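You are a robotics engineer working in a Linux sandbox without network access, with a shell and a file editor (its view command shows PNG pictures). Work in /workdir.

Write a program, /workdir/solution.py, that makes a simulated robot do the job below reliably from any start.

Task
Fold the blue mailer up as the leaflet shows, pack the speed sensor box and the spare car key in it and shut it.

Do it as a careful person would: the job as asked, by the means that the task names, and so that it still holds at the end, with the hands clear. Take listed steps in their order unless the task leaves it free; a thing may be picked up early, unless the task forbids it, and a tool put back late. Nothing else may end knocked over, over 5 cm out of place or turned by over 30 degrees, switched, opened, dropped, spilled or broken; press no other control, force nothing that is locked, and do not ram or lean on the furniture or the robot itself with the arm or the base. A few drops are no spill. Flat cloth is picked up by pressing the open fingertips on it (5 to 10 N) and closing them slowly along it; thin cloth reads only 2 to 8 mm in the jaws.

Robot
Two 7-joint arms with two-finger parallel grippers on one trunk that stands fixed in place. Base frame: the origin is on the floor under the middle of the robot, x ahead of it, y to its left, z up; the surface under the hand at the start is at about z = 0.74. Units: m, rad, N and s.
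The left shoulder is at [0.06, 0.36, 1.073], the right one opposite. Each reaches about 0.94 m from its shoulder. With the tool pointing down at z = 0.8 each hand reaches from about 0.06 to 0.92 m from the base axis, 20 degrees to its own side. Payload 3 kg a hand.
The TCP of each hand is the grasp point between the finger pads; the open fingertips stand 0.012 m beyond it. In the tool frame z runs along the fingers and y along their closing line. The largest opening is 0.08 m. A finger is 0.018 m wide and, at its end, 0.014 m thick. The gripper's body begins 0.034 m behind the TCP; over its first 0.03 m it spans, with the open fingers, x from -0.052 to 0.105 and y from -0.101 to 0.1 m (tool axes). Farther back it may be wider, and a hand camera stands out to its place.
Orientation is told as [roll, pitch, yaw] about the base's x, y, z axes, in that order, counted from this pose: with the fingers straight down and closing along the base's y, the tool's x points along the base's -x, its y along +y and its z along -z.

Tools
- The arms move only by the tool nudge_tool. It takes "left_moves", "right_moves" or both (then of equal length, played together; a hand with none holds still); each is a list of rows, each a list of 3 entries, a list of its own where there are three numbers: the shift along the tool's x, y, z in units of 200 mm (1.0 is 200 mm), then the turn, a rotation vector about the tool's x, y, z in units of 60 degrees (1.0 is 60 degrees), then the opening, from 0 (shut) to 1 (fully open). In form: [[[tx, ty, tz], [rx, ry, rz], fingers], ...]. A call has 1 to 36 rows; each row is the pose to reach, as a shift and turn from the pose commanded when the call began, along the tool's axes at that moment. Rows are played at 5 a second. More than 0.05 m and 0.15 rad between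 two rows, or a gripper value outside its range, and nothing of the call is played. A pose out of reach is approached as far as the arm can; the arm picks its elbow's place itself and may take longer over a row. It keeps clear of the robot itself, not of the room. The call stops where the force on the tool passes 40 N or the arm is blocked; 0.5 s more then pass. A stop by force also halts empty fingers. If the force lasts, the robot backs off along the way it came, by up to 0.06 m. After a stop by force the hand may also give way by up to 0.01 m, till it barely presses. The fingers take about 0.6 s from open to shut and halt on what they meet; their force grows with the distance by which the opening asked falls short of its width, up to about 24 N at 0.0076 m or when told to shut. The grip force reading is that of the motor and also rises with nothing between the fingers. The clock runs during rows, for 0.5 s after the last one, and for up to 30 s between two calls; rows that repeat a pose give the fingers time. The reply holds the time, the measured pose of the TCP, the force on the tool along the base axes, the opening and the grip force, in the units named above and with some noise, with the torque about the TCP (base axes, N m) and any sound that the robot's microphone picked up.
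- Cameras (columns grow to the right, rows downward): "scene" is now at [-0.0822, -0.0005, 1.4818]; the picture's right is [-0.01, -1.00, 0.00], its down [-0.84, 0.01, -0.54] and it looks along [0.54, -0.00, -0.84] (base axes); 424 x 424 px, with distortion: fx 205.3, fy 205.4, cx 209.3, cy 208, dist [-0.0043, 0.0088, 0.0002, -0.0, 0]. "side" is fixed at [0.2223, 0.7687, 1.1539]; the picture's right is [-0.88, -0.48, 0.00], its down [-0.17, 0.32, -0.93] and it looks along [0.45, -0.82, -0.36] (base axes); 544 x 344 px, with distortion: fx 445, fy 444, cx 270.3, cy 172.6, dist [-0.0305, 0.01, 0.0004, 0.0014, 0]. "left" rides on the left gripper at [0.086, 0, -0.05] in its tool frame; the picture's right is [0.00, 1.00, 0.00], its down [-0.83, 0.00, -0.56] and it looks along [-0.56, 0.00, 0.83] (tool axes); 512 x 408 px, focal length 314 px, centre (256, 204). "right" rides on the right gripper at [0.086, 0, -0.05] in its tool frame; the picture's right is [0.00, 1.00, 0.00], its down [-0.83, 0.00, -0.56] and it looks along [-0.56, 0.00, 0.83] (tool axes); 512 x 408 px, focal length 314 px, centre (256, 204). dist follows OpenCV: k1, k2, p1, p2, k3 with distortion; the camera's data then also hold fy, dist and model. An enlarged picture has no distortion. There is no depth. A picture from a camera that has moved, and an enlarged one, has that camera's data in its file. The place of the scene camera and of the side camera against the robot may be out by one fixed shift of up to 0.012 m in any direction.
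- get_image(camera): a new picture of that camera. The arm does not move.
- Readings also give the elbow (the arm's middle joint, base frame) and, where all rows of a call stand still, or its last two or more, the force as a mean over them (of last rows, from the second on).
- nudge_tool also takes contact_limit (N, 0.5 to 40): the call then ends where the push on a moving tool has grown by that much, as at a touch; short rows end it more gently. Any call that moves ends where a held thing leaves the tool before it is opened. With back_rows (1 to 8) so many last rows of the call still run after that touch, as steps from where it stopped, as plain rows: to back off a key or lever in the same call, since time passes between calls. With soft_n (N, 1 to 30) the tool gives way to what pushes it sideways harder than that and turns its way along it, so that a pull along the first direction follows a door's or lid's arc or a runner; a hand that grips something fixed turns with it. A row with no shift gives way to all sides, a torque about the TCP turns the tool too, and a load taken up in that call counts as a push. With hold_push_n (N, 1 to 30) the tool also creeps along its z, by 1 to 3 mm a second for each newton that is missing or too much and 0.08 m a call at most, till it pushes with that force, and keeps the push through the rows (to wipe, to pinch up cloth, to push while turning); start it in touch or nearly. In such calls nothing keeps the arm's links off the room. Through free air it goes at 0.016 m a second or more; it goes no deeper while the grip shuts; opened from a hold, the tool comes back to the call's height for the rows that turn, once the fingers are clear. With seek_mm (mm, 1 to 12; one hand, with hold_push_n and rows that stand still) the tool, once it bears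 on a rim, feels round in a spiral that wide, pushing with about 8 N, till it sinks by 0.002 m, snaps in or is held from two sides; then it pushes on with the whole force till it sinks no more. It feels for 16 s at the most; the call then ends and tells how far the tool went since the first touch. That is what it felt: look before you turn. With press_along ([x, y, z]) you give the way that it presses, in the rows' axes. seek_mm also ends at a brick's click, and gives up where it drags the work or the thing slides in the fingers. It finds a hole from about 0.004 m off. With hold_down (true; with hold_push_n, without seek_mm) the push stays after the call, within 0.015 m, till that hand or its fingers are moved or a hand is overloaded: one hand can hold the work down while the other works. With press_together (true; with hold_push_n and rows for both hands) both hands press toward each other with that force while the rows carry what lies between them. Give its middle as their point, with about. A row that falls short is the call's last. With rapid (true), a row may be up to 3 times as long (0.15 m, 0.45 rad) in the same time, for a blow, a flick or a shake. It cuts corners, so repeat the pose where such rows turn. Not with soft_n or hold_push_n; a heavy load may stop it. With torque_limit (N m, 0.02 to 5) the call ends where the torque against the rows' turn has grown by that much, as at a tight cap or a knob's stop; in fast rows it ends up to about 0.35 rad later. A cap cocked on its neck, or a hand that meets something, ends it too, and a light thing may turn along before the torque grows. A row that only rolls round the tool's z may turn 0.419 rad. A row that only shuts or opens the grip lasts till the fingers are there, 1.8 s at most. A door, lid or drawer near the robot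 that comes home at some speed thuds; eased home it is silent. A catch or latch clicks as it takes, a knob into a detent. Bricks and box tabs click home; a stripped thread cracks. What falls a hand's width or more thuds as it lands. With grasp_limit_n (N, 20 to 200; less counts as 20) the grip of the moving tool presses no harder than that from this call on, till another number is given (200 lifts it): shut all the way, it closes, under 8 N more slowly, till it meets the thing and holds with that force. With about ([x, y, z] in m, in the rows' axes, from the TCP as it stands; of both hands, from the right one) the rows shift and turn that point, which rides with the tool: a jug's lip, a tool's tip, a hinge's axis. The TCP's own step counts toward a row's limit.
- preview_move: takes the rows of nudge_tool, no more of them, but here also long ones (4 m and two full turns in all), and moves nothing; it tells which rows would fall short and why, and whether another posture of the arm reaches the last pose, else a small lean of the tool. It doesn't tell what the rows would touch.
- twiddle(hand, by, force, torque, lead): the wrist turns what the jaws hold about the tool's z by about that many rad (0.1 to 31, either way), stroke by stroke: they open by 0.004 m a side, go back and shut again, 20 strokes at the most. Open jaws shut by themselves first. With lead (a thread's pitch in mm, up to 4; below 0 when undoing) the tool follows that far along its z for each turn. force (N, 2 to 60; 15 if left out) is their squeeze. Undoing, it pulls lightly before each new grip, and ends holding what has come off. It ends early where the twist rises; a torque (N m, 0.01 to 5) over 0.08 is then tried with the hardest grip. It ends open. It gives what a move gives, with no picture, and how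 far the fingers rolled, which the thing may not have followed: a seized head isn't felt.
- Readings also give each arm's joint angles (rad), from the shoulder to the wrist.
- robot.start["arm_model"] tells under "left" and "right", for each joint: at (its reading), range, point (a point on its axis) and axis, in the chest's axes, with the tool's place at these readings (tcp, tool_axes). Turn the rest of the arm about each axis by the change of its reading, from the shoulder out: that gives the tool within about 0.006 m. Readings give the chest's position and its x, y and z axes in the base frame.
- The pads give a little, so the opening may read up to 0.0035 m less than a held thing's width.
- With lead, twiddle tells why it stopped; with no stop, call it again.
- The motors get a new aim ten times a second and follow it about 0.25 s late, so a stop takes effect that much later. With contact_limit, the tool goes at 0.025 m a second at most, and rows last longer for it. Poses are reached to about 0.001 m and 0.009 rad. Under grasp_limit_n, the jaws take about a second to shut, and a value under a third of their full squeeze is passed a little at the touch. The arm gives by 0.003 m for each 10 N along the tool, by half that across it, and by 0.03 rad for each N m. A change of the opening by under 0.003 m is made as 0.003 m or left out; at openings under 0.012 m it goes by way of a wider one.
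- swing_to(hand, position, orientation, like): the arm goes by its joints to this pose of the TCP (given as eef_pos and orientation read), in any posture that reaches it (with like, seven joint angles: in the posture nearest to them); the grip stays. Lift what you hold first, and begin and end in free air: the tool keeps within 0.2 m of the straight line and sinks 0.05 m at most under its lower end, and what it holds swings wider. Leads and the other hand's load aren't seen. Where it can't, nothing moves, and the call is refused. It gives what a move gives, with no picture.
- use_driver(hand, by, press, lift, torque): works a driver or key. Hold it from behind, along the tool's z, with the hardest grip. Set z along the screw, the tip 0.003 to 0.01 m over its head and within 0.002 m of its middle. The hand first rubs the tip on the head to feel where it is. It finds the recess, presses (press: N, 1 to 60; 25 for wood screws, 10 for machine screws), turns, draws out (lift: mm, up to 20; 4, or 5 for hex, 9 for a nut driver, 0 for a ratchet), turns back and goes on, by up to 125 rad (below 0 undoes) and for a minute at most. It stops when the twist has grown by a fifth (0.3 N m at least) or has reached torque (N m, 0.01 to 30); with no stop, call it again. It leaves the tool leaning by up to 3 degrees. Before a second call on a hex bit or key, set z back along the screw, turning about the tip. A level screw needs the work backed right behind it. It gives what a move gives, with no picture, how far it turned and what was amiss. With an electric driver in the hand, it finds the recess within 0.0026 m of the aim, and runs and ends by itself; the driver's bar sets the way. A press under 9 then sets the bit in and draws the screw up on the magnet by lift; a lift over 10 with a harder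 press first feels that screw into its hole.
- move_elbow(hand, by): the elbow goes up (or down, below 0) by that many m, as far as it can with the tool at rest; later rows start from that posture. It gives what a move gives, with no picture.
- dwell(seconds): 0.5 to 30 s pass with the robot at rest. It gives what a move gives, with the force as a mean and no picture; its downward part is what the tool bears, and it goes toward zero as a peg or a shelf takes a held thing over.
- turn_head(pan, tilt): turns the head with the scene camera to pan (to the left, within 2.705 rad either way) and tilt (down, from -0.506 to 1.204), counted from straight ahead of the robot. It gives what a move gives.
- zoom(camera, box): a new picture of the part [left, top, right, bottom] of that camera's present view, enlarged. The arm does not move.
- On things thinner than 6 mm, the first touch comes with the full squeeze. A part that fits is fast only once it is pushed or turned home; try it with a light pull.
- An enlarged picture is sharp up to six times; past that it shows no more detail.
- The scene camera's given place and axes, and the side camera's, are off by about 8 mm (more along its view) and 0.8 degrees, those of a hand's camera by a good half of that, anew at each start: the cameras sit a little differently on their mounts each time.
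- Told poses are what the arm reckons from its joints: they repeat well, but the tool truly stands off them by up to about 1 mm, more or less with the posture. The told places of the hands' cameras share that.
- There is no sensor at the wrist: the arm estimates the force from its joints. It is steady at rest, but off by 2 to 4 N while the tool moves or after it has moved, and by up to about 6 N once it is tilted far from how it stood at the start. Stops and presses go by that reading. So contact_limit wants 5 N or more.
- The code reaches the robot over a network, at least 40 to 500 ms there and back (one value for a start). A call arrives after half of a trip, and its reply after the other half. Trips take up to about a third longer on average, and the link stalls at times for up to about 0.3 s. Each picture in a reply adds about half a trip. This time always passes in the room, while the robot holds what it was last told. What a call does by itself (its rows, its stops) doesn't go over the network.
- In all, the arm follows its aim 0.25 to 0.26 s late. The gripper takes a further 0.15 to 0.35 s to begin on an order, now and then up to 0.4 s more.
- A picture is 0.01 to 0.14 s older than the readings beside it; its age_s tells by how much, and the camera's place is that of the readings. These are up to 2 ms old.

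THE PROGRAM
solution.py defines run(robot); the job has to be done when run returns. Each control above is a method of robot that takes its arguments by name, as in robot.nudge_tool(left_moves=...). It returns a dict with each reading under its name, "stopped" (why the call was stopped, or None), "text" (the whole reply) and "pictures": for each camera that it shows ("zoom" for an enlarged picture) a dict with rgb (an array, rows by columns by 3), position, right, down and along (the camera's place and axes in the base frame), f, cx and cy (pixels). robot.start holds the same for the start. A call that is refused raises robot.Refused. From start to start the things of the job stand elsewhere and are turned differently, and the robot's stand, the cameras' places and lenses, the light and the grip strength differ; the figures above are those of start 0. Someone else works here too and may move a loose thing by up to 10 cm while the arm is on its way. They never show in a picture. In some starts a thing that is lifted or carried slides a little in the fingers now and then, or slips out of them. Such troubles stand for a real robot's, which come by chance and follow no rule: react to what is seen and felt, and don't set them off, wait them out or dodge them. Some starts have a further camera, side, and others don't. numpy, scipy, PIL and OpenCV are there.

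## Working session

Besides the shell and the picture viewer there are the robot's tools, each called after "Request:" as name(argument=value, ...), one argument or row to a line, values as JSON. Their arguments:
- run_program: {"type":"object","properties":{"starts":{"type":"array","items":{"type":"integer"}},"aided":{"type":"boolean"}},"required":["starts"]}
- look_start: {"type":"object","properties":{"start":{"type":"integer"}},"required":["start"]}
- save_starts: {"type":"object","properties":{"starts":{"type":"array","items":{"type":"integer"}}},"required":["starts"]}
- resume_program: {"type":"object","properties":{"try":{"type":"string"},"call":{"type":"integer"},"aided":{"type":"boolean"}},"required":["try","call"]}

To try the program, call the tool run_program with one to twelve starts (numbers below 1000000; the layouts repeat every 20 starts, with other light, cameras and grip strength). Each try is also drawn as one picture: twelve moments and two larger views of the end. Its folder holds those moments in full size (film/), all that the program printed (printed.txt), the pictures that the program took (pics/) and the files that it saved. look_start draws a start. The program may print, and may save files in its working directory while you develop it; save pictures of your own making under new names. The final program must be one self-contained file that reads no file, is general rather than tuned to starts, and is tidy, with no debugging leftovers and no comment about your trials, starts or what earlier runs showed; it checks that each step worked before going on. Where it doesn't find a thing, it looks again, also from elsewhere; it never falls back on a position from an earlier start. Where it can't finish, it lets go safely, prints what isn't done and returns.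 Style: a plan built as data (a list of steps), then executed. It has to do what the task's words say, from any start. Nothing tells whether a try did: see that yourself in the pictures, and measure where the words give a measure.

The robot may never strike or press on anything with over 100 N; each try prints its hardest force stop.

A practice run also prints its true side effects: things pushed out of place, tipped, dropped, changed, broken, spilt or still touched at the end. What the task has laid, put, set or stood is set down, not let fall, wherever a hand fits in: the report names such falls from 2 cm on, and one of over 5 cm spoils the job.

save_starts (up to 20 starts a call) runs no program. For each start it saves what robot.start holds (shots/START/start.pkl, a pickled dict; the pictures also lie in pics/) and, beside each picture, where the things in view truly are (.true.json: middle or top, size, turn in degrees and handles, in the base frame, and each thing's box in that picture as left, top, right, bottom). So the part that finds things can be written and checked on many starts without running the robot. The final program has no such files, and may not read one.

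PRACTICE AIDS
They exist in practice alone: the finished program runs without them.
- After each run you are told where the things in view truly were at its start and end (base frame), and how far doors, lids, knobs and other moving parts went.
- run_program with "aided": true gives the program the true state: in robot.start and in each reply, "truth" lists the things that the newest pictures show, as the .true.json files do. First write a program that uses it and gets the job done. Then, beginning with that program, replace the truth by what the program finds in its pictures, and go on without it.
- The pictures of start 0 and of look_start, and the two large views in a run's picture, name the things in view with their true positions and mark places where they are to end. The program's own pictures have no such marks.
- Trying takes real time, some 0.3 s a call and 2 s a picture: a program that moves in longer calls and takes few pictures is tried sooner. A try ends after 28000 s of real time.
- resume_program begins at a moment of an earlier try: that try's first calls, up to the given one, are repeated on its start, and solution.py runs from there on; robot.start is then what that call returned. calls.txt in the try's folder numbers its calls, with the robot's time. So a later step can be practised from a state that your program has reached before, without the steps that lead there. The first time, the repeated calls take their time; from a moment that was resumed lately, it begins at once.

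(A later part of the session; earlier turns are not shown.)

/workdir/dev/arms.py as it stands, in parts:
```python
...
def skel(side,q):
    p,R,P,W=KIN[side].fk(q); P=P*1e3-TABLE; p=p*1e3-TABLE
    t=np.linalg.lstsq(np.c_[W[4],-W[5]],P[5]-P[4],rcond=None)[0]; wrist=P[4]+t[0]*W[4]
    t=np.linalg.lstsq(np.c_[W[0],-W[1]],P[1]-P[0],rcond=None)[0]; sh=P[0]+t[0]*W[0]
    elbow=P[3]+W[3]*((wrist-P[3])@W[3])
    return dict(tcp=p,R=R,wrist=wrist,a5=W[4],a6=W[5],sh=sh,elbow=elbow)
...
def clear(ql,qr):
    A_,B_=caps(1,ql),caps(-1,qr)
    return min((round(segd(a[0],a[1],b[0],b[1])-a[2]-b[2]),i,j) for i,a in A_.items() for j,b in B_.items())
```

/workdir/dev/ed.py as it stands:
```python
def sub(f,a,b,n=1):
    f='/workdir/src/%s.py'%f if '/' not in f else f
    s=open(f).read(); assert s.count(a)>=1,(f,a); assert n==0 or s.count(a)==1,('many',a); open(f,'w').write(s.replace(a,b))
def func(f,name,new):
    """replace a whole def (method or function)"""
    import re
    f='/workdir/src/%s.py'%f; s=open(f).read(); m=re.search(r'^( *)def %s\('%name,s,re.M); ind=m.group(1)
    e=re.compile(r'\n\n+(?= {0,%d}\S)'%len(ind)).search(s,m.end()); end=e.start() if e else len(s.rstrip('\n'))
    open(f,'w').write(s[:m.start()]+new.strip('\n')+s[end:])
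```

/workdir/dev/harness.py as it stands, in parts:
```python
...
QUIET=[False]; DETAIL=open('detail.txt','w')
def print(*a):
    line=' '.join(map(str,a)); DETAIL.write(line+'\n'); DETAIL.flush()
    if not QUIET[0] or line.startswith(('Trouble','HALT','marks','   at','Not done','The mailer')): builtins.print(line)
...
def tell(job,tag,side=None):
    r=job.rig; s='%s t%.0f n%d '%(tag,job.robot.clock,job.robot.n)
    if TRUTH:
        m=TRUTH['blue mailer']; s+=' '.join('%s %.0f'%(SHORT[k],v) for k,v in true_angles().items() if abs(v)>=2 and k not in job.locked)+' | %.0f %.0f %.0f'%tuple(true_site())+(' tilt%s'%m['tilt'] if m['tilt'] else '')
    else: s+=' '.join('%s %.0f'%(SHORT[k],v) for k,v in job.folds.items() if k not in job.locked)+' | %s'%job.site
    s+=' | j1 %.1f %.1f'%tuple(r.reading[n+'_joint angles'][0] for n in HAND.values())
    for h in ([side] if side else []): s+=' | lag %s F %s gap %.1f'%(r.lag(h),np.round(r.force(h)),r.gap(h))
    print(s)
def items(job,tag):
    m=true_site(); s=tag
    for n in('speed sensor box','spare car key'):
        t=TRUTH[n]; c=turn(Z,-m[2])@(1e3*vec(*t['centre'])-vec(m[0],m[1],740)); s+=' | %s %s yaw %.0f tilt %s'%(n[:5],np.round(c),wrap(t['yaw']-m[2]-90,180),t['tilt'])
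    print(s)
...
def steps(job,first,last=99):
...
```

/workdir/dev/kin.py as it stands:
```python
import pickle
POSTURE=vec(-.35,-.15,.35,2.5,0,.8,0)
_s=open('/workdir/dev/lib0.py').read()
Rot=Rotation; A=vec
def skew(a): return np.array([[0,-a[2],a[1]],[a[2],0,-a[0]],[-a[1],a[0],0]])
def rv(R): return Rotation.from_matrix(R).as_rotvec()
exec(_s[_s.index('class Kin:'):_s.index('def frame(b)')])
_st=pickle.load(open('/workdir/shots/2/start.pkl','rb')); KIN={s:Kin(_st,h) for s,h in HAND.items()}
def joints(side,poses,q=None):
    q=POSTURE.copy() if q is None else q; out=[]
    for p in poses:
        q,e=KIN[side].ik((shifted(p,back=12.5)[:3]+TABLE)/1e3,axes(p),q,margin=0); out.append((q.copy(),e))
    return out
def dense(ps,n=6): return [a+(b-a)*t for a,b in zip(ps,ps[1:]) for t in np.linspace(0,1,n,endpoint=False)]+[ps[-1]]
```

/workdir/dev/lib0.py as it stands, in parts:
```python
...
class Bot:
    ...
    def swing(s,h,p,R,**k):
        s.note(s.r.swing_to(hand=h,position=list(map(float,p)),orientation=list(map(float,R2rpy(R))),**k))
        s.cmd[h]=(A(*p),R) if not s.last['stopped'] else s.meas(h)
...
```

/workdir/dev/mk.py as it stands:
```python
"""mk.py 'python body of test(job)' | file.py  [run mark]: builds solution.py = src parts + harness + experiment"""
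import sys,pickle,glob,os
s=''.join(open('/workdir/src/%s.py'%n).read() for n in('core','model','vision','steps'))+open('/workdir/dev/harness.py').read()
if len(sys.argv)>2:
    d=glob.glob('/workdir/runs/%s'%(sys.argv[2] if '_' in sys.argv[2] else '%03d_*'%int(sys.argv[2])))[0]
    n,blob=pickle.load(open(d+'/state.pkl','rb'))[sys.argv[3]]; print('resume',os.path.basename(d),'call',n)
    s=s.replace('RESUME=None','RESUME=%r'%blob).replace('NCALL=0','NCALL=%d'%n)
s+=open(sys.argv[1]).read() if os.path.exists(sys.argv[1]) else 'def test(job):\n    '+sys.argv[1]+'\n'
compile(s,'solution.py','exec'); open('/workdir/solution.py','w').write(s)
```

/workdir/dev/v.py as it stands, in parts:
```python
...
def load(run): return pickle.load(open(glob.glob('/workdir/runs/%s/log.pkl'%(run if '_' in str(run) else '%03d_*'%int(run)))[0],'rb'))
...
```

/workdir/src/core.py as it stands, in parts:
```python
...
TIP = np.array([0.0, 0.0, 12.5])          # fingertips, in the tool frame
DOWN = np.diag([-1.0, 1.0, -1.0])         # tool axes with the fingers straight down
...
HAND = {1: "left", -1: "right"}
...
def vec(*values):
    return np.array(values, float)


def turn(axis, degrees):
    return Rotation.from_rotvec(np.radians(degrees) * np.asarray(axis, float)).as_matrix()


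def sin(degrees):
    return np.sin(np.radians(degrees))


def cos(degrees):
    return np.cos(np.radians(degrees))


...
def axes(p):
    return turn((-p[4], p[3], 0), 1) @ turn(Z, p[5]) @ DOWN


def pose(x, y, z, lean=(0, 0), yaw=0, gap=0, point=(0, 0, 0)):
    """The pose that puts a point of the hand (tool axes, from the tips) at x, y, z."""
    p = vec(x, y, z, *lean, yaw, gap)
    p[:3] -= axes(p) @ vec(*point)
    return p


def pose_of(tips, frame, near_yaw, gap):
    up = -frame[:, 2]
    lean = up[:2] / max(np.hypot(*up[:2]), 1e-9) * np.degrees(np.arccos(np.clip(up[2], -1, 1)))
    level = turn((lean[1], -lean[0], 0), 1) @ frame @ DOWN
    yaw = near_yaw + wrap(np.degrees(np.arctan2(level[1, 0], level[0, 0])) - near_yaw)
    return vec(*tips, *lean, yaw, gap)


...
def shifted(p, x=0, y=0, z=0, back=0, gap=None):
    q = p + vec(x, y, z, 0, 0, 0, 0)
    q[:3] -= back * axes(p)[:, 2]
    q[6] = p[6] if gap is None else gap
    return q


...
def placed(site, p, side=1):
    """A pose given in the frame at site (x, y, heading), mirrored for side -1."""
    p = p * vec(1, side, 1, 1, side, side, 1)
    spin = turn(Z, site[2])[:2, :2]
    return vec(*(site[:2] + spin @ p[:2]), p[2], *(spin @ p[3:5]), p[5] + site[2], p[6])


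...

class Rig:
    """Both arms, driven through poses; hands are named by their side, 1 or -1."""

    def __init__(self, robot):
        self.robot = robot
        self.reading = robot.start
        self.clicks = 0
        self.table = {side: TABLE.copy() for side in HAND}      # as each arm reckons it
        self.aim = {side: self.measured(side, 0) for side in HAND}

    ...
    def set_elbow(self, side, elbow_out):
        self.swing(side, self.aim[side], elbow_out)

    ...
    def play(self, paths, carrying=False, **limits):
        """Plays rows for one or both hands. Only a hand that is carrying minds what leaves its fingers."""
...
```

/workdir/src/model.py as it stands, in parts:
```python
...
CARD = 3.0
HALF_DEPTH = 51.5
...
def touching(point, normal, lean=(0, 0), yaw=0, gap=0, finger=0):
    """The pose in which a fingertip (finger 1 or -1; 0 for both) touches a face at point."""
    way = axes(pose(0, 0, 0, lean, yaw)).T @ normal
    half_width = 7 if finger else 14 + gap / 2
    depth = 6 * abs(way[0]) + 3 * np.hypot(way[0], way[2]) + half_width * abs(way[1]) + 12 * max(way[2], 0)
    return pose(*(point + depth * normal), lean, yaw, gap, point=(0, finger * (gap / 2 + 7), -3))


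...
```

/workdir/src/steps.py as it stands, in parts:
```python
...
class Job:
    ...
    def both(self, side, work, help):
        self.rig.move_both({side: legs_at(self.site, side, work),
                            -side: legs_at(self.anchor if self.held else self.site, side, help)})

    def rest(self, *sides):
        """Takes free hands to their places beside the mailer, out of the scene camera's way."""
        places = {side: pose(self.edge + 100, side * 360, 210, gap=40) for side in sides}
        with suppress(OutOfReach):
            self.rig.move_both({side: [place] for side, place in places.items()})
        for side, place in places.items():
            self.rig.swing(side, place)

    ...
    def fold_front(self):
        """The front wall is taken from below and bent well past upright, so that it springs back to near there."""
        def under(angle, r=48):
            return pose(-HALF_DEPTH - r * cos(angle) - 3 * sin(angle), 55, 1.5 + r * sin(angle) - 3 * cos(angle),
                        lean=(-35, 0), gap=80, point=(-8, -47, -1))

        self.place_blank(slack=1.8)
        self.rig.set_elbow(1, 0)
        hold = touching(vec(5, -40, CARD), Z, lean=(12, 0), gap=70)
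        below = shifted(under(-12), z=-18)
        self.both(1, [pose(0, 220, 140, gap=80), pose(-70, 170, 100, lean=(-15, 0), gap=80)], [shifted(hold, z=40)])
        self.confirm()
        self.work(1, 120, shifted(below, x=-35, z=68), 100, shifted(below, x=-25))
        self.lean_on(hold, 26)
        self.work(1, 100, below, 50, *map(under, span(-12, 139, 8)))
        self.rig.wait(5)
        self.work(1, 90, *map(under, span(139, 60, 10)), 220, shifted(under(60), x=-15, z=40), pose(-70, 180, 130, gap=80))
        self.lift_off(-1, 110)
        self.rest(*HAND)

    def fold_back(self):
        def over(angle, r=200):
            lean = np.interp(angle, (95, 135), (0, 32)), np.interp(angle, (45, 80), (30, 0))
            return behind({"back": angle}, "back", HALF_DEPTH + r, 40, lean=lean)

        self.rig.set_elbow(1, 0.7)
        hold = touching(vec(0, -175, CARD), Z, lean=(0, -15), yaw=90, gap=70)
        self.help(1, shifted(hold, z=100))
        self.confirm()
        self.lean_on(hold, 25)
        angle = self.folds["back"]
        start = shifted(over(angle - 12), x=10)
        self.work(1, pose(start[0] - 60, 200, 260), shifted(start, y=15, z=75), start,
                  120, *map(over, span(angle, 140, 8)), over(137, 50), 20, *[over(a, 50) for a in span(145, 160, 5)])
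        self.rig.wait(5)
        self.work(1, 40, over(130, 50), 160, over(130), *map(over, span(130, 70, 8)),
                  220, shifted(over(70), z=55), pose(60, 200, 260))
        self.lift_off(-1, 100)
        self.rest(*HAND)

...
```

Request:
run_program(
  starts=[200,202,207],
  aided=true,
)

```text
start 200: the program ran to its end; ended at 745 s after 358 calls; force stops 0; side effects: none; picture: runs/088_start200/film.png
truly, at the start (base frame, m): blue mailer middle [0.609, 0.064, 0.741], turned -63.0 degrees; speed sensor box middle [0.615, 0.286, 0.75], turned 163.0 degrees; blue mailer inside top [0.612, 0.065, 0.743], turned -63.0 degrees; spare car key middle [0.542, -0.191, 0.748], turned -29.0 degrees; blue mailer left inner wall middle [0.524, 0.229, 0.741], turned to -0.0 degrees (shut 90.0, open 0.0); blue mailer left wall top middle [0.539, 0.2, 0.741], turned to -0.0 degrees (shut 90.0, open 0.0); blue mailer left outer wall middle [0.555, 0.169, 0.741], turned to -0.0 degrees (shut 90.0, open 0.0); blue mailer left front ear middle [0.488, 0.122, 0.741], turned to -0.0 degrees (shut 90.0, open 0.0); blue mailer left back ear middle [0.632, 0.196, 0.741], turned to 0.0 degrees (shut 90.0, open 0.0); blue mailer right front ear middle [0.586, -0.069, 0.741], turned to -0.0 degrees (shut 90.0, open 0.0); blue mailer right wall top middle [0.679, -0.072, 0.741], turned to -0.0 degrees (shut 90.0, open 0.0); blue mailer right inner wall middle [0.694, -0.102, 0.741], turned to -0.0 degrees (shut 90.0, open 0.0); blue mailer left lid wing middle [0.708, 0.226, 0.741], turned to 0.0 degrees (shut 90.0, open 0.0); blue mailer front wall middle [0.536, 0.026, 0.741], turned to 0.0 degrees (shut 90.0, open 0.0); blue mailer right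 outer wall middle [0.663, -0.042, 0.741], turned to -0.0 degrees (shut 90.0, open 0.0); blue mailer back wall middle [0.682, 0.101, 0.741], turned to -0.0 degrees (shut 90.0, open 0.0)
truly, at the end (base frame, m): blue mailer middle [0.593, 0.003, 0.741], turned -87.0 degrees; speed sensor box middle [0.622, -0.004, 0.753], turned 92.0 degrees; blue mailer inside top [0.597, 0.003, 0.743], turned -87.0 degrees; spare car key middle [0.565, 0.003, 0.751], turned 92.0 degrees; blue mailer left wall top middle [0.589, 0.088, 0.803], turned to 83.4 degrees (shut 90.0, open 0.0); blue mailer right wall top middle [0.597, -0.082, 0.803], turned to 80.9 degrees (shut 90.0, open 0.0); blue mailer left outer wall middle [0.589, 0.092, 0.772], turned to 89.6 degrees (shut 90.0, open 0.0); blue mailer right front ear middle [0.568, -0.083, 0.771], turned to 89.5 degrees (shut 90.0, open 0.0); blue mailer left inner wall middle [0.59, 0.085, 0.774], turned to 95.9 degrees (shut 90.0, open 0.0); blue mailer right outer wall middle [0.597, -0.085, 0.772], turned to 89.6 degrees (shut 90.0, open 0.0); blue mailer left lid wing middle [0.591, 0.079, 0.778], turned to 92.6 degrees (shut 90.0, open 0.0); blue mailer right inner wall middle [0.597, -0.078, 0.774], turned to 98.4 degrees (shut 90.0, open 0.0); blue mailer right lid wing middle [0.598, -0.072, 0.778], turned to 93.4 degrees (shut 90.0, open 0.0); blue mailer right back ear middle [0.625, -0.081, 0.77], turned to 89.5 degrees (shut 90.0, open 0.0); blue mailer lid middle [0.594, 0.003, 0.8], turned to 91.5 degrees (shut 90.0, open 0.0); blue mailer front wall middle [0.541, 0.001, 0.772], turned to 89.2 degrees (shut 90.0, open 0.0)
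truly, parts that move: blue mailer left inner wall turns from 90 (shut) to 0 (open) degrees: -0 at the start, -0 to 99.4 on the way, 95.9 at the end; blue mailer left wall top turns from 90 (shut) to 0 (open) degrees: -0 at the start, -0 to 98.3 on the way, 83.4 at the end; blue mailer left outer wall turns from 90 (shut) to 0 (open) degrees: -0 at the start, -0 to 89.7 on the way, 89.6 at the end; blue mailer left front ear turns from 90 (shut) to 0 (open) degrees: -0 at the start, -0.5 to 159.5 on the way, 89.4 at the end; blue mailer left back ear turns from 90 (shut) to 0 (open) degrees: 0 at the start, -34.9 to 149.6 on the way, 89.5 at the end; blue mailer right front ear turns from 90 (shut) to 0 (open) degrees: -0 at the start, -0.5 to 161.6 on the way, 89.5 at the end; blue mailer right wall top turns from 90 (shut) to 0 (open) degrees: -0 at the start, -0.3 to 98.3 on the way, 80.9 at the end; blue mailer right inner wall turns from 90 (shut) to 0 (open) degrees: -0 at the start, -0 to 108.6 on the way, 98.4 at the end
Trouble at 'pack the speed sensor box': the speed sensor box slides in the fingers
marks 0:0 1:22 2:33 3:50 4:67 5:79 6:95 7:112 8:125 9:133 10:142 11:159 12:163 13:182 14:206 15:265 16:282 17:307 18:318 19:332 20:338 end:358

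start 202: the program ran to its end; ended at 717 s after 336 calls; force stops 0; side effects: speed sensor box was let fall 3 cm into its place; picture: runs/088_start202/film.png
truly, at the start (base frame, m): blue mailer middle [0.603, -0.074, 0.741], turned 109.0 degrees; speed sensor box middle [0.507, 0.34, 0.75], turned 98.0 degrees; blue mailer inside top [0.599, -0.075, 0.743], turned 109.0 degrees; spare car key middle [0.63, -0.375, 0.748], turned -103.0 degrees; blue mailer left lid wing middle [0.481, -0.22, 0.741], turned to 0.0 degrees (shut 90.0, open 0.0); blue mailer left back ear middle [0.562, -0.201, 0.741], turned to 0.0 degrees (shut 90.0, open 0.0); blue mailer lid middle [0.449, -0.126, 0.741], turned to -0.0 degrees (shut 90.0, open 0.0); blue mailer left wall top middle [0.652, -0.219, 0.741], turned to -0.0 degrees (shut 90.0, open 0.0); blue mailer left outer wall middle [0.641, -0.186, 0.741], turned to -0.0 degrees (shut 90.0, open 0.0); blue mailer back wall middle [0.525, -0.1, 0.741], turned to -0.0 degrees (shut 90.0, open 0.0); blue mailer left inner wall middle [0.663, -0.25, 0.741], turned to -0.0 degrees (shut 90.0, open 0.0); blue mailer tuck flap middle [0.377, -0.151, 0.741], turned to -0.0 degrees (shut 90.0, open 0.0); blue mailer left front ear middle [0.714, -0.15, 0.741], turned to -0.0 degrees (shut 90.0, open 0.0); blue mailer right lid wing middle [0.417, -0.032, 0.741], turned to 0.0 degrees (shut 90.0, open 0.0); blue mailer right inner wall middle [0.543, 0.102, 0.741], turned to -0.0 degrees (shut 90.0, open 0.0); blue mailer right back ear middle [0.492, 0.002, 0.741], turned to 0.0 degrees (shut 90.0, open 0.0)
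truly, at the end (base frame, m): blue mailer middle [0.597, 0.001, 0.741], turned -87.0 degrees; speed sensor box middle [0.626, -0.013, 0.753], turned 93.0 degrees; blue mailer inside top [0.601, 0.001, 0.743], turned -87.0 degrees; spare car key middle [0.571, -0.001, 0.751], turned -87.0 degrees; blue mailer left wall top middle [0.593, 0.086, 0.803], turned to 81.3 degrees (shut 90.0, open 0.0); blue mailer right wall top middle [0.601, -0.084, 0.803], turned to 80.8 degrees (shut 90.0, open 0.0); blue mailer left front ear middle [0.563, 0.085, 0.771], turned to 89.5 degrees (shut 90.0, open 0.0); blue mailer right front ear middle [0.572, -0.085, 0.771], turned to 89.5 degrees (shut 90.0, open 0.0); blue mailer left outer wall middle [0.592, 0.09, 0.772], turned to 89.6 degrees (shut 90.0, open 0.0); blue mailer right outer wall middle [0.601, -0.087, 0.772], turned to 89.6 degrees (shut 90.0, open 0.0); blue mailer left inner wall middle [0.593, 0.083, 0.774], turned to 97.9 degrees (shut 90.0, open 0.0); blue mailer left lid wing middle [0.594, 0.077, 0.778], turned to 93.0 degrees (shut 90.0, open 0.0); blue mailer right inner wall middle [0.601, -0.08, 0.774], turned to 98.4 degrees (shut 90.0, open 0.0); blue mailer left back ear middle [0.621, 0.088, 0.77], turned to 89.5 degrees (shut 90.0, open 0.0); blue mailer right lid wing middle [0.602, -0.074, 0.778], turned to 94.4 degrees (shut 90.0, open 0.0); blue mailer right back ear middle [0.629, -0.082, 0.77], turned to 89.5 degrees (shut 90.0, open 0.0)
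truly, parts that move: blue mailer left lid wing turns from 90 (shut) to 0 (open) degrees: 0 at the start, -0.9 to 161.5 on the way, 93 at the end; blue mailer left back ear turns from 90 (shut) to 0 (open) degrees: 0 at the start, -33.7 to 150.7 on the way, 89.5 at the end; blue mailer lid turns from 90 (shut) to 0 (open) degrees: -0 at the start, -3.7 to 91.5 on the way, 91.5 at the end; blue mailer left wall top turns from 90 (shut) to 0 (open) degrees: -0 at the start, -0 to 98.7 on the way, 81.3 at the end; blue mailer left outer wall turns from 90 (shut) to 0 (open) degrees: -0 at the start, -0 to 89.9 on the way, 89.6 at the end; blue mailer back wall turns from 90 (shut) to 0 (open) degrees: -0 at the start, -0.2 to 149.9 on the way, 91.2 at the end; blue mailer left inner wall turns from 90 (shut) to 0 (open) degrees: -0 at the start, -0 to 107.6 on the way, 97.9 at the end; blue mailer tuck flap turns from 90 (shut) to 0 (open) degrees: -0 at the start, -0 to 116.3 on the way, 88.1 at the end
marks 0:0 1:22 2:33 3:50 4:67 5:87 6:103 7:120 8:133 9:141 10:150 11:167 12:171 13:188 14:213 15:243 16:260 17:285 18:296 19:310 20:316 end:336

start 207: the program ran to its end; ended at 823 s after 331 calls; force stops 0; side effects: speed sensor box was let fall 3 cm into its place; picture: runs/088_start207/film.png
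truly, at the start (base frame, m): blue mailer middle [0.559, -0.097, 0.741], turned -70.0 degrees; speed sensor box middle [0.635, 0.24, 0.75], turned -145.0 degrees; blue mailer inside top [0.563, -0.096, 0.743], turned -70.0 degrees; spare car key middle [0.553, -0.336, 0.748], turned -49.0 degrees; blue mailer right inner wall middle [0.622, -0.272, 0.741], turned to -0.0 degrees (shut 90.0, open 0.0); blue mailer left lid wing middle [0.679, 0.051, 0.741], turned to 0.0 degrees (shut 90.0, open 0.0); blue mailer right front ear middle [0.52, -0.225, 0.741], turned to -0.0 degrees (shut 90.0, open 0.0); blue mailer right wall top middle [0.611, -0.241, 0.741], turned to -0.0 degrees (shut 90.0, open 0.0); blue mailer left back ear middle [0.599, 0.031, 0.741], turned to 0.0 degrees (shut 90.0, open 0.0); blue mailer right outer wall middle [0.599, -0.209, 0.741], turned to -0.0 degrees (shut 90.0, open 0.0); blue mailer left inner wall middle [0.496, 0.078, 0.741], turned to -0.0 degrees (shut 90.0, open 0.0); blue mailer left wall top middle [0.508, 0.047, 0.741], turned to -0.0 degrees (shut 90.0, open 0.0); blue mailer lid middle [0.712, -0.042, 0.741], turned to -0.0 degrees (shut 90.0, open 0.0); blue mailer tuck flap middle [0.784, -0.016, 0.741], turned to -0.0 degrees (shut 90.0, open 0.0); blue mailer left outer wall middle [0.519, 0.015, 0.741], turned to -0.0 degrees (shut 90.0, open 0.0); blue mailer back wall middle [0.637, -0.069, 0.741], turned to -0.0 degrees (shut 90.0, open 0.0)
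truly, at the end (base frame, m): blue mailer middle [0.593, 0.002, 0.741], turned -90.0 degrees; speed sensor box middle [0.621, -0.011, 0.753], turned 89.0 degrees; blue mailer inside top [0.597, 0.002, 0.743], turned -90.0 degrees; spare car key middle [0.564, 0.003, 0.751], turned 89.0 degrees; blue mailer left wall top middle [0.593, 0.087, 0.803], turned to 85.4 degrees (shut 90.0, open 0.0); blue mailer right wall top middle [0.592, -0.083, 0.803], turned to 80.5 degrees (shut 90.0, open 0.0); blue mailer left front ear middle [0.564, 0.087, 0.771], turned to 89.4 degrees (shut 90.0, open 0.0); blue mailer left outer wall middle [0.593, 0.09, 0.772], turned to 89.6 degrees (shut 90.0, open 0.0); blue mailer right front ear middle [0.563, -0.083, 0.771], turned to 89.5 degrees (shut 90.0, open 0.0); blue mailer right outer wall middle [0.592, -0.087, 0.772], turned to 89.6 degrees (shut 90.0, open 0.0); blue mailer left inner wall middle [0.593, 0.083, 0.773], turned to 93.9 degrees (shut 90.0, open 0.0); blue mailer right inner wall middle [0.592, -0.08, 0.774], turned to 98.7 degrees (shut 90.0, open 0.0); blue mailer left lid wing middle [0.594, 0.078, 0.778], turned to 92.6 degrees (shut 90.0, open 0.0); blue mailer right lid wing middle [0.594, -0.074, 0.778], turned to 94.1 degrees (shut 90.0, open 0.0); blue mailer left back ear middle [0.621, 0.087, 0.77], turned to 89.5 degrees (shut 90.0, open 0.0); blue mailer right back ear middle [0.621, -0.083, 0.77], turned to 89.5 degrees (shut 90.0, open 0.0)
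truly, parts that move: blue mailer right inner wall turns from 90 (shut) to 0 (open) degrees: -0 at the start, -0 to 109 on the way, 98.7 at the end; blue mailer left lid wing turns from 90 (shut) to 0 (open) degrees: 0 at the start, -1 to 159.1 on the way, 92.6 at the end; blue mailer right front ear turns from 90 (shut) to 0 (open) degrees: -0 at the start, -1.5 to 160.1 on the way, 89.5 at the end; blue mailer right wall top turns from 90 (shut) to 0 (open) degrees: -0 at the start, -0.3 to 98.3 on the way, 80.5 at the end; blue mailer left back ear turns from 90 (shut) to 0 (open) degrees: 0 at the start, -37.2 to 151.7 on the way, 89.5 at the end; blue mailer right outer wall turns from 90 (shut) to 0 (open) degrees: -0 at the start, -0 to 89.9 on the way, 89.6 at the end; blue mailer left inner wall turns from 90 (shut) to 0 (open) degrees: -0 at the start, -0 to 109.1 on the way, 93.9 at the end; blue mailer left wall top turns from 90 (shut) to 0 (open) degrees: -0 at the start, -0 to 99 on the way, 85.4 at the end
marks 0:0 1:22 2:33 3:50 4:67 5:79 6:95 7:112 8:125 9:133 10:142 11:159 12:163 13:181 14:208 15:238 16:255 17:280 18:291 19:305 20:311 end:331
```

```bash
cd /workdir && cat > /tmp/k.py <<'EOF'
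exec(open('/workdir/dev/arms.py').read())
for d in sorted(glob.glob('/workdir/runs/088*'))+sorted(glob.glob('/workdir/runs/084*'))[:4]:
    L=pickle.load(open(d+'/log.pkl','rb')); out={}
    for e in L:
        if e[0]=='fit' and e[1]['step']>=16:
            T=e[1]['truth']; m=T['blue mailer']; h=m['yaw']+90
            out[e[1]['step']]=' '.join('%.0f,%.0f'%tuple((turn(Z,-h)@(1e3*(vec(*T[n]['centre'])-m['centre'])))[:2]) for n in('spare car key','speed sensor box'))
    print(d[-12:],{k:v for k,v in out.items() if k>16})
    print('   j6 max step6 L',[round(e[3][5],2) for e in L if e[0]=='q' and e[2]==6][2:11])
s=pickle.load(open('/workdir/shots/0/start.pkl','rb'))['arm_model']['left']; print(s['range'])
EOF
python3 /tmp/k.py; grep -h "| speed" runs/088*/detail.txt | cut -c1-110; grep -h "edge" runs/088*/detail.txt; sed -n 1,60p dev/arms.py | cut -c1-220
```

```text
088_start200 {17: '-26,0 30,-8', 18: '-27,1 29,-8', 19: '-26,1 30,-8', 20: '-28,1 29,-9'}
   j6 max step6 L [0.74, 0.74, 0.09, 1.45, 1.46, 1.32, 1.31, 1.48, 1.48]
088_start202 {17: '-24,-2 30,-16', 18: '-24,-1 29,-15', 19: '-25,-1 29,-15', 20: '-26,-1 28,-15'}
   j6 max step6 L [0.74, 0.74, 0.12, -0.54, -0.54, -0.46, -0.46, 0.48, 0.48]
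088_start207 {17: '-25,0 30,-13', 18: '-27,1 29,-13', 19: '-27,1 29,-12', 20: '-29,1 28,-13'}
   j6 max step6 L [0.74, 0.74, 0.12, -0.53, -0.53, -0.46, -0.46, 0.48, 0.47]
084_start100 {17: '-24,-1 30,-11', 18: '-24,-1 29,-10', 19: '-25,-1 29,-11', 20: '-27,-2 26,-11'}
   j6 max step6 L [0.74, 0.74, 0.11, 0.11, 1.41, 1.41, 1.46, 1.46, 1.61]
084_start101 {17: '-24,1 30,-8', 18: '-24,1 29,-7', 19: '-25,1 29,-8', 20: '-27,0 27,-8'}
   j6 max step6 L [0.77, 0.77, 0.12, 0.12, 1.24, 1.24, 1.4, 1.41, 1.55]
084_start103 {17: '-25,0 30,-3', 18: '-26,1 29,-3', 19: '-25,-0 29,-3', 20: '-26,1 29,-3'}
   j6 max step6 L [0.74, 0.74, 0.11, 0.11, 1.36, 1.36, 1.46, 1.46, 1.62]
084_start104 {17: '-23,-0 31,-8', 18: '-24,1 29,-7', 19: '-24,1 29,-7', 20: '-25,0 29,-9'}
   j6 max step6 L [0.76, 0.76, 0.15, 0.15, -0.41, -0.41, 0.49, 0.49, 0.79]
[[-2.86234, 2.86234], [-1.72788, 1.72788], [-2.86234, 2.86234], [0.10472, 3.03687], [-2.86234, 2.86234], [-0.57596, 3.12414], [-3.64774, 2.07694]]
    | speed [12. -1. 13.] yaw -23 tilt 0 | spare [ -91. -445.    8.] yaw 0 tilt 0
    | speed [30. -8. 13.] yaw 0 tilt 0 | spare [ -99. -443.    8.] yaw -1 tilt 0
    | speed [30. -8. 13.] yaw 0 tilt 0 | spare [-26.   0.  11.] yaw 0 tilt 0
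    | speed [ 9. -4. 13.] yaw -26 tilt 0 | spare [-100. -439.    8.] yaw -1 tilt 0
    | speed [ 30. -16.  13.] yaw 0 tilt 0 | spare [-101. -440.    8.] yaw -1 tilt 0
    | speed [ 30. -16.  13.] yaw 0 tilt 0 | spare [-24.  -1.  11.] yaw 0 tilt 0
    | speed [ 9. -4. 13.] yaw -28 tilt 0 | spare [ -92. -445.    8.] yaw 1 tilt 0
    | speed [ 30. -13.  13.] yaw 0 tilt 0 | spare [ -93. -445.    8.] yaw 1 tilt 0
    | speed [ 30. -13.  13.] yaw 0 tilt 0 | spare [-26.   0.  11.] yaw 0 tilt 0
   edge 414
   edge level -0.1 -0.2
   edge 415
   edge level 0.2 0.1
   edge 415
   edge level -0.2 -0.3
exec(open('/workdir/dev/v.py').read()); exec(open('/workdir/dev/kin.py').read())
def ik1(side,p,j1,q=None):
    """IK with joint 1 fixed"""
    K=KIN[side]; lim=K.lim.copy(); K.lim[0]=(j1,j1)
    q=POSTURE.copy() if q is None else q.copy(); q[0]=j1
    q,e=K.ik((shifted(p,back=12.5)[:3]+TABLE)/1e3,axes(p),q,it=200,margin=0); K.lim=lim
    return q,e
def skel(side,q):
    p,R,P,W=KIN[side].fk(q); P=P*1e3-TABLE; p=p*1e3-TABLE
    t=np.linalg.lstsq(np.c_[W[4],-W[5]],P[5]-P[4],rcond=None)[0]; wrist=P[4]+t[0]*W[4]
    t=np.linalg.lstsq(np.c_[W[0],-W[1]],P[1]-P[0],rcond=None)[0]; sh=P[0]+t[0]*W[0]
    elbow=P[3]+W[3]*((wrist-P[3])@W[3])
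    return dict(tcp=p,R=R,wrist=wrist,a5=W[4],a6=W[5],sh=sh,elbow=elbow)
def caps(side,q):
    s=skel(side,q); w=s['wrist']; f=s['a5']*np.sign(s['a5']@(w-s['elbow']))
    n=np.cross(s['R'][:,2],s['tcp']-w); b=s['a6']*np.sign(s['a6']@n)*side*BS
    T=lambda *v:s['tcp']+s['R']@vec(*v)
    return {'cap':(w-10*b,w+78*b,52),'thin':(w+85*b,w+80*b-200*f,35),'fore':(w-210*f,w-384*f,60),'l7':(T(0,0,-110),T(0,0,-240),48),'l6':(w,T(0,0,-207),48),
            'palm':(T(0,-72,-66),T(0,72,-66),33),'cam':(T(86,0,-58),T(40,0,-100),26)}
BS=1
def segd(a,b,c,d):
    t=np.linspace(0,1,25)[:,None]; P=a+(b-a)*t; u=np.clip((P-c)@(d-c)/((d-c)@(d-c)),0,1)[:,None]
    return np.linalg.norm(P-(c+(d-c)*u),axis=1).min()
def clear(ql,qr):
    A_,B_=caps(1,ql),caps(-1,qr)
    return min((round(segd(a[0],a[1],b[0],b[1])-a[2]-b[2]),i,j) for i,a in A_.items() for j,b in B_.items())
```

```bash
cd /workdir && sed -n 100,175p runs/087_start202/calls.txt | awk '{printf "%s:%s:%s ", $1,$2,substr($4,1,2)}'; echo; echo; sed -n 100,120p runs/088_start202/calls.txt | awk '{printf "%s:%s:%s ", $1,$2,substr($4,1,2)}'; echo; cat > /tmp/k.py <<'EOF'
exec(open('/workdir/dev/arms.py').read())
np.set_printoptions(precision=2,suppress=True,linewidth=200)
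for d in ('088_start202','088_start200'):
    L=pickle.load(open('/workdir/runs/'+d+'/log.pkl','rb'))
    for e in [e for e in L if e[0]=='q' and e[2]==6][3:10]: print(e[1],np.array(e[3]),np.array(e[4]),np.round(e[6]))
EOF
python3 /tmp/k.py
```

```text
100:187.2:nu 101:188.0:sw 102:190.0:sw 103:190.1:zo 104:191.5:nu 105:192.3:sw 106:193.1:sw 107:193.1:zo 108:194.6:sw 109:197.1:nu 110:197.2:zo 111:203.0:nu 112:208.0:nu 113:209.5:nu 114:210.5:nu 115:212.1:nu 116:215.2:nu 117:216.8:nu 118:221.4:sw 119:222.5:nu 120:224.1:nu 121:226.1:nu 122:227.9:nu 123:228.8:sw 124:228.8:zo 125:230.4:nu 126:231.1:sw 127:231.9:sw 128:232.0:zo 129:233.8:sw 130:236.8:nu 131:237.0:zo 132:242.2:nu 133:247.2:nu 134:248.0:nu 135:249.0:nu 136:250.5:nu 137:253.3:nu 138:254.8:nu 139:259.4:sw 140:261.4:nu 141:262.9:nu 142:264.9:nu 143:266.7:nu 144:267.6:sw 145:267.6:zo 146:269.1:nu 147:269.9:sw 148:270.7:sw 149:270.8:zo 150:272.5:sw 151:274.9:nu 152:275.0:zo 153:279.8:nu 154:284.7:nu 155:285.7:nu 156:286.7:nu 157:288.4:nu 158:290.9:nu 159:292.9:nu 160:297.5:sw 161:298.7:nu 162:300.2:nu 163:302.2:nu 164:304.0:nu 165:304.9:sw 166:305.0:zo 167:306.6:nu 168:307.4:sw 169:308.1:sw 170:308.2:zo 171:309.9:sw 172:312.4:nu 173:312.5:zo 174:317.2:nu 175:322.2:nu 

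100:180.5:nu 101:181.3:sw 102:183.3:sw 103:183.4:zo 104:184.6:nu 105:185.3:sw 106:186.1:sw 107:186.2:zo 108:187.7:sw 109:190.2:nu 110:190.3:zo 111:194.7:nu 112:199.7:nu 113:204.9:nu 114:210.5:dw 115:214.5:nu 116:216.1:nu 117:218.3:nu 118:223.2:sw 119:224.0:sw 120:224.1:zo 
108 [-0.02 -0.12  0.02  2.51  0.    0.74  0.  ] [-0.29 -0.12  0.29  2.51  0.05  0.74 -0.03] [ 2.  2. -2.]
109 [ 0.14  0.02  0.27  2.81 -0.99  0.12  1.36] [ 0.14  0.51  0.46  2.21 -0.18  0.64  0.73] [-1.  1. -2.]
111 [ 2.    1.04 -0.8   2.77 -0.12 -0.54  1.62] [ 0.13  0.51  0.46  2.22 -0.17  0.64  0.73] [0. 1. 0.]
112 [ 2.    1.04 -0.81  2.77 -0.12 -0.54  1.62] [ 0.18  0.61  0.41  2.19 -0.23  0.57  0.76] [-4. -4. 22.]
113 [ 1.76  0.85 -0.98  2.67 -0.34 -0.46  1.41] [ 0.18  0.61  0.4   2.19 -0.22  0.57  0.76] [-2. -1. 20.]
114 [ 1.76  0.85 -0.98  2.67 -0.34 -0.46  1.41] [ 0.18  0.61  0.4   2.19 -0.22  0.57  0.76] [-2. -1. 20.]
115 [ 2.8   0.15 -2.24  2.77  0.26  0.48  0.31] [ 0.18  0.61  0.4   2.19 -0.22  0.57  0.76] [-3. -0. 19.]
100 [-0.02 -0.12  0.02  2.51  0.01  0.74 -0.01] [-0.29 -0.12  0.29  2.51  0.05  0.74 -0.04] [ 0.  2. -1.]
101 [ 0.2   0.04  0.17  2.8  -0.94  0.09  1.22] [ 0.13  0.5   0.47  2.24 -0.15  0.63  0.79] [ 2.  1. -0.]
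103 [-0.75  1.39  1.01  2.73 -2.6   1.45  2.07] [ 0.13  0.5   0.47  2.24 -0.15  0.63  0.79] [ 1.  0. -1.]
104 [-0.75  1.39  1.01  2.73 -2.6   1.46  2.07] [ 0.18  0.59  0.4   2.22 -0.2   0.54  0.82] [ 0. -2. 23.]
105 [-0.87  1.37  1.23  2.6  -2.4   1.32  1.82] [ 0.18  0.6   0.4   2.21 -0.2   0.54  0.82] [ 1. -1. 22.]
106 [-0.87  1.37  1.23  2.6  -2.4   1.31  1.82] [ 0.18  0.6   0.4   2.21 -0.2   0.54  0.82] [ 1. -1. 22.]
107 [-1.21  1.44  1.61  2.62 -1.47  1.48  1.31] [ 0.18  0.6   0.4   2.21 -0.2   0.54  0.82] [ 1. -1. 23.]
```

```bash
cd /workdir && cat dev/kin.py | cut -c1-200; cat > /tmp/k.py <<'EOF'
exec(open('/workdir/dev/arms.py').read())
import re,os
np.set_printoptions(precision=2,suppress=True,linewidth=200)
R=[]
for d in sorted(glob.glob('/workdir/runs/08[14568]_*')):
    if not os.path.exists(d+'/log.pkl'): continue
    L=pickle.load(open(d+'/log.pkl','rb')); t=open(d+'/detail.txt').read(); ed=int(re.search(r'edge (\d+)',t)[1]); k=int(re.search(r'== (\d+) (fold_front)',t+'== 99 fold_front')[1])
    Q=[np.array(e[3]) for e in L if e[0]=='q' and e[2]==k]
    if not Q: continue
    ls=[pose_of(np.zeros(3),skel(1,q)['R'],0,0)[3] for q in Q]; Q=[q for q,l in zip(Q,ls) if l<-33]
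    if Q: R.append((ed,d[-12:],Q[-1],skel(1,Q[-1])['elbow'].round()))
for r in sorted(R,key=lambda r:r[0]): print(*r)
EOF
python3 /tmp/k.py
```

```text
import pickle
POSTURE=vec(-.35,-.15,.35,2.5,0,.8,0)
_s=open('/workdir/dev/lib0.py').read()
Rot=Rotation; A=vec
def skew(a): return np.array([[0,-a[2],a[1]],[a[2],0,-a[0]],[-a[1],a[0],0]])
def rv(R): return Rotation.from_matrix(R).as_rotvec()
exec(_s[_s.index('class Kin:'):_s.index('def frame(b)')])
_st=pickle.load(open('/workdir/shots/2/start.pkl','rb')); KIN={s:Kin(_st,h) for s,h in HAND.items()}
def joints(side,poses,q=None):
    q=POSTURE.copy() if q is None else q; out=[]
    for p in poses:
        q,e=KIN[side].ik((shifted(p,back=12.5)[:3]+TABLE)/1e3,axes(p),q,margin=0); out.append((q.copy(),e))
    return out
def dense(ps,n=6): return [a+(b-a)*t for a,b in zip(ps,ps[1:]) for t in np.linspace(0,1,n,endpoint=False)]+[ps[-1]]
413 086_start118 [ 1.72  0.8  -0.9   2.7  -0.16 -0.47  1.22] [ 86.  91. 517.]
414 /081_start22 [ 1.78  0.83 -0.96  2.69 -0.27 -0.44  1.38] [ 70.  87. 511.]
414 /081_start26 [ 1.7   0.81 -0.9   2.68 -0.18 -0.47  1.23] [ 91.  91. 515.]
414 084_start105 [ 2.6   0.65 -1.36  3.02 -0.26 -0.2   1.61] [-74. 186. 574.]
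414 084_start111 [ 1.77  0.85 -0.98  2.68 -0.32 -0.45  1.42] [ 73.  84. 507.]
414 085_start105 [ 1.82  0.86 -1.    2.71 -0.34 -0.47  1.45] [ 62.  83. 506.]
414 086_start105 [ 2.24  0.63 -1.28  2.9  -0.23 -0.28  1.33] [ -4. 150. 574.]
414 088_start200 [-0.87  1.37  1.23  2.6  -2.4   1.31  1.82] [322. 552. 369.]
415 /081_start13 [ 1.66  0.78 -0.85  2.68 -0.08 -0.47  1.11] [ 98.  95. 520.]
415 084_start100 [-0.88  1.45  1.24  2.61 -2.42  1.41  1.83] [322. 555. 344.]
415 084_start103 [-0.87  1.4   1.24  2.6  -2.4   1.36  1.82] [323. 551. 359.]
415 086_start117 [ 1.81  0.85 -0.99  2.71 -0.33 -0.48  1.42] [ 64.  83. 506.]
415 088_start202 [ 1.76  0.85 -0.98  2.67 -0.34 -0.46  1.41] [ 77.  84. 506.]
415 088_start207 [ 1.78  0.86 -0.99  2.68 -0.35 -0.46  1.44] [ 73.  83. 506.]
416 /081_start27 [ 1.69  0.8  -0.9   2.68 -0.17 -0.47  1.21] [ 93.  92. 517.]
463 084_start104 [ 1.54  0.77 -0.8   2.59 -0.03 -0.41  1.04] [127. 101. 520.]
464 /081_start32 [ 1.52  0.77 -0.79  2.59 -0.04 -0.42  1.03] [132. 102. 520.]
464 084_start108 [ 1.49  0.76 -0.77  2.58 -0.03 -0.43  0.99] [139. 106. 522.]
465 084_start101 [-0.82  1.33  1.23  2.47 -2.34  1.24  1.81] [330. 537. 381.]
465 084_start109 [ 1.48  0.75 -0.75  2.58  0.01 -0.42  0.95] [139. 107. 524.]
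516 085_start116 [ 1.51  0.87 -0.96  2.44 -0.56 -0.39  1.51] [144.  92. 499.]
```

```bash
cd /workdir && cat > /tmp/e.py <<'EOF'
exec(open('/workdir/dev/ed.py').read())
func('core','swing','''    def swing(self, side, p, posture):
        """Takes a free hand to a pose by its joints, which end as near to posture as they can."""
        self.reading = self.robot.swing_to(
            hand=HAND[side], position=((shifted(p, back=TIP[2])[:3] + self.table[side]) / 1000).tolist(),
            orientation=Rotation.from_matrix(axes(p) @ DOWN).as_euler("xyz").tolist(), like=posture)
        self.aim[side] = p
''')
sub('core','self.swing(side, self.aim[side], elbow_out)','self.swing(side, self.aim[side], overhand(elbow_out))')
sub('core','''class Rig:
''','''def overhand(elbow_out):
    """Joint angles with the elbow up and turned out by that many rad."""
    return [-elbow_out, -0.15, elbow_out, 2.5, 0.0, 0.8, 0.0]


UNDERHAND = [-0.9, 1.2, 1.2, 2.7, -2.2, 1.4, -1.2]      # the forearm rolled over, for fingers that point ahead


class Rig:
''')
sub('steps','self.rig.swing(side, place)','self.rig.swing(side, place, overhand(0.35))')
sub('steps','''lean=(-35, 0), gap=80, point=(-8, -47, -1))''','''lean=(-35, 0), yaw=-180, gap=80, point=(8, 47, -1))''')
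sub('steps','''        self.rig.set_elbow(1, 0)
        hold = touching(vec(5, -40''','''        hold = touching(vec(5, -40''')
sub('steps','''        self.both(1, [pose(0, 220, 140, gap=80), pose(-70, 170, 100, lean=(-15, 0), gap=80)], [shifted(hold, z=40)])
''','''        self.rig.swing(1, placed(self.site, shifted(below, x=110, y=180, z=220)), UNDERHAND)
        self.both(1, [shifted(below, x=20, y=110, z=130)], [shifted(hold, z=40)])
''')
sub('steps','shifted(under(60), x=-15, z=40), pose(-70, 180, 130, gap=80))','shifted(under(60), x=-15, z=40), aloft)')
sub('steps','''        self.rig.swing(1, placed(self.site, shifted(below, x=110, y=180, z=220)), UNDERHAND)
''','''        aloft = shifted(below, x=110, y=180, z=220)
        self.rig.swing(1, placed(self.site, aloft), UNDERHAND)
''')
EOF
python3 /tmp/e.py; cat > /tmp/k.py <<'EOF'
exec(open('/workdir/dev/arms.py').read())
np.set_printoptions(precision=2,suppress=True,linewidth=200)
def under(angle, r=48): return pose(-HALF_DEPTH - r * cos(angle) - 3 * sin(angle), 55, 1.5 + r * sin(angle) - 3 * cos(angle),lean=(-35, 0), yaw=-180,gap=80, point=(8, 47, -1))
below=shifted(under(-12),z=-18); aloft=shifted(below, x=110, y=180, z=220)
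hold = touching(vec(5, -40, CARD), Z, lean=(12, 0), gap=70)
for site in (vec(440,15,0),vec(575,-35,0)):
    qr=joints(-1,[placed(site,hold)],vec(.18,.6,.4,2.2,-.2,.55,.8))[0][0]
    q=vec(*UNDERHAND); print(site)
    for p in (aloft,shifted(below, x=20, y=110, z=130),shifted(below, x=-35, z=68),shifted(below, x=-25),under(20),under(90),under(139)):
        q,e=joints(1,[placed(site,p)],q)[0]; print(q,round(e*1e3),skel(1,q)['elbow'].round(),clear(q,qr))
    # swing path
    q1=joints(1,[placed(site,aloft)],vec(*UNDERHAND))[0][0]; q0=joints(1,[pose(site[0]+55,360,210)],vec(*overhand(.35)))[0][0]
    print([tuple(skel(1,q0+(q1-q0)*t)['tcp'].round().astype(int).tolist()) for t in np.linspace(0,1,7)])
EOF
python3 /tmp/k.py
```

```text
[440.  15.   0.]
[-1.9   1.13  1.75  2.93 -1.95  0.94 -1.79] 0 [ 47. 651. 481.] (175, 'palm', 'cap')
[-1.53  0.74  1.63  3.03 -2.24  0.87 -1.09] 0 [151. 566. 570.] (131, 'palm', 'cap')
[-0.62  0.82  1.26  2.87 -2.16  1.2  -0.68] 0 [308. 440. 529.] (79, 'palm', 'cam')
[-0.39  0.94  0.96  2.75 -2.35  1.23 -0.59] 0 [347. 406. 481.] (80, 'cam', 'palm')
[-0.54  0.81  1.11  2.77 -2.24  1.12 -0.68] 0 [316. 427. 523.] (51, 'palm', 'cam')
[-0.68  0.73  1.22  2.73 -2.15  1.   -0.81] 0 [289. 445. 549.] (24, 'palm', 'cam')
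[-0.63  0.78  1.12  2.64 -2.2   0.97 -0.86] 0 [304. 447. 532.] (11, 'palm', 'cam')
[(495, 360, 222), (427, 384, 120), (363, 378, 57), (327, 347, 33), (334, 308, 45), (380, 284, 98), (439, 297, 195)]
[575. -35.   0.]
[-1.36  1.13  1.56  2.5  -1.94  1.01 -1.76] 0 [200. 622. 467.] (153, 'palm', 'cap')
[-1.15  1.13  1.39  2.65 -2.19  1.11 -1.38] 0 [252. 594. 455.] (112, 'palm', 'cap')
[-0.69  1.23  1.24  2.55 -2.26  1.33 -1.11] 0 [346. 497. 412.] (79, 'palm', 'cam')
[-0.6   1.31  1.07  2.44 -2.4   1.29 -1.06] 0 [361. 478. 376.] (80, 'cam', 'palm')
[-0.66  1.26  1.17  2.44 -2.3   1.26 -1.14] 0 [352. 490. 400.] (51, 'palm', 'cam')
[-0.7   1.23  1.24  2.37 -2.22  1.22 -1.25] 0 [345. 497. 413.] (24, 'palm', 'cam')
[-0.66  1.27  1.2   2.26 -2.24  1.17 -1.31] 0 [352. 491. 398.] (11, 'palm', 'cam')
[(630, 360, 222), (584, 356, 135), (544, 339, 79), (521, 311, 56), (520, 279, 65), (542, 253, 111), (574, 247, 195)]
```

```bash
cd /workdir && cp keep/src_087/*.py src/ && cat > /tmp/e.py <<'EOF'
exec(open('/workdir/dev/ed.py').read())
sub('steps','''lean=(-35, 0), gap=80, point=(-8, -47, -1))''','''lean=(-35, 0), yaw=-180, gap=80, point=(8, 47, -1))''')
sub('steps','''        self.rig.set_elbow(1, 0)
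        hold = touching(vec(5, -40''','''        self.rig.set_elbow(1, 0.7)
        hold = touching(vec(5, -40''')
sub('steps','''        self.both(1, [pose(0, 220, 140, gap=80), pose(-70, 170, 100, lean=(-15, 0), gap=80)], [shifted(hold, z=40)])
''','''        aloft = shifted(below, x=40, y=100, z=140)
        self.both(1, [pose(40, 280, 160, lean=(-20, -20), yaw=-90, gap=80), aloft], [shifted(hold, z=40)])
''')
sub('steps','shifted(under(60), x=-15, z=40), pose(-70, 180, 130, gap=80))','shifted(under(60), x=-15, z=40), aloft)')
EOF
python3 /tmp/e.py; cat > dev/x40.py <<'EOF'
def test(job):
    QUIET[0]=True; play=job.rig.play
    def p(paths,*a,**o):
        n=max(map(len,paths.values())); paths={s:v+v[-1:]*(n-len(v)) for s,v in paths.items()}
        for i in range(0,n,9):
            play({s:v[i:i+9] for s,v in paths.items()},*a,**o)
            if 1 in paths: builtins.print(job.rig.aim[1][:6].round().astype(int).tolist(),np.round(job.rig.reading['left_joint angles'],1).tolist(),'t%.0f'%job.robot.clock)
    job.rig.play=p
    steps(job,6,7); QUIET[0]=False; tell(job,'end')
EOF
python3 dev/mk.py dev/x40.py 088_start202 6
```

```text
resume 088_start202 call 103
```

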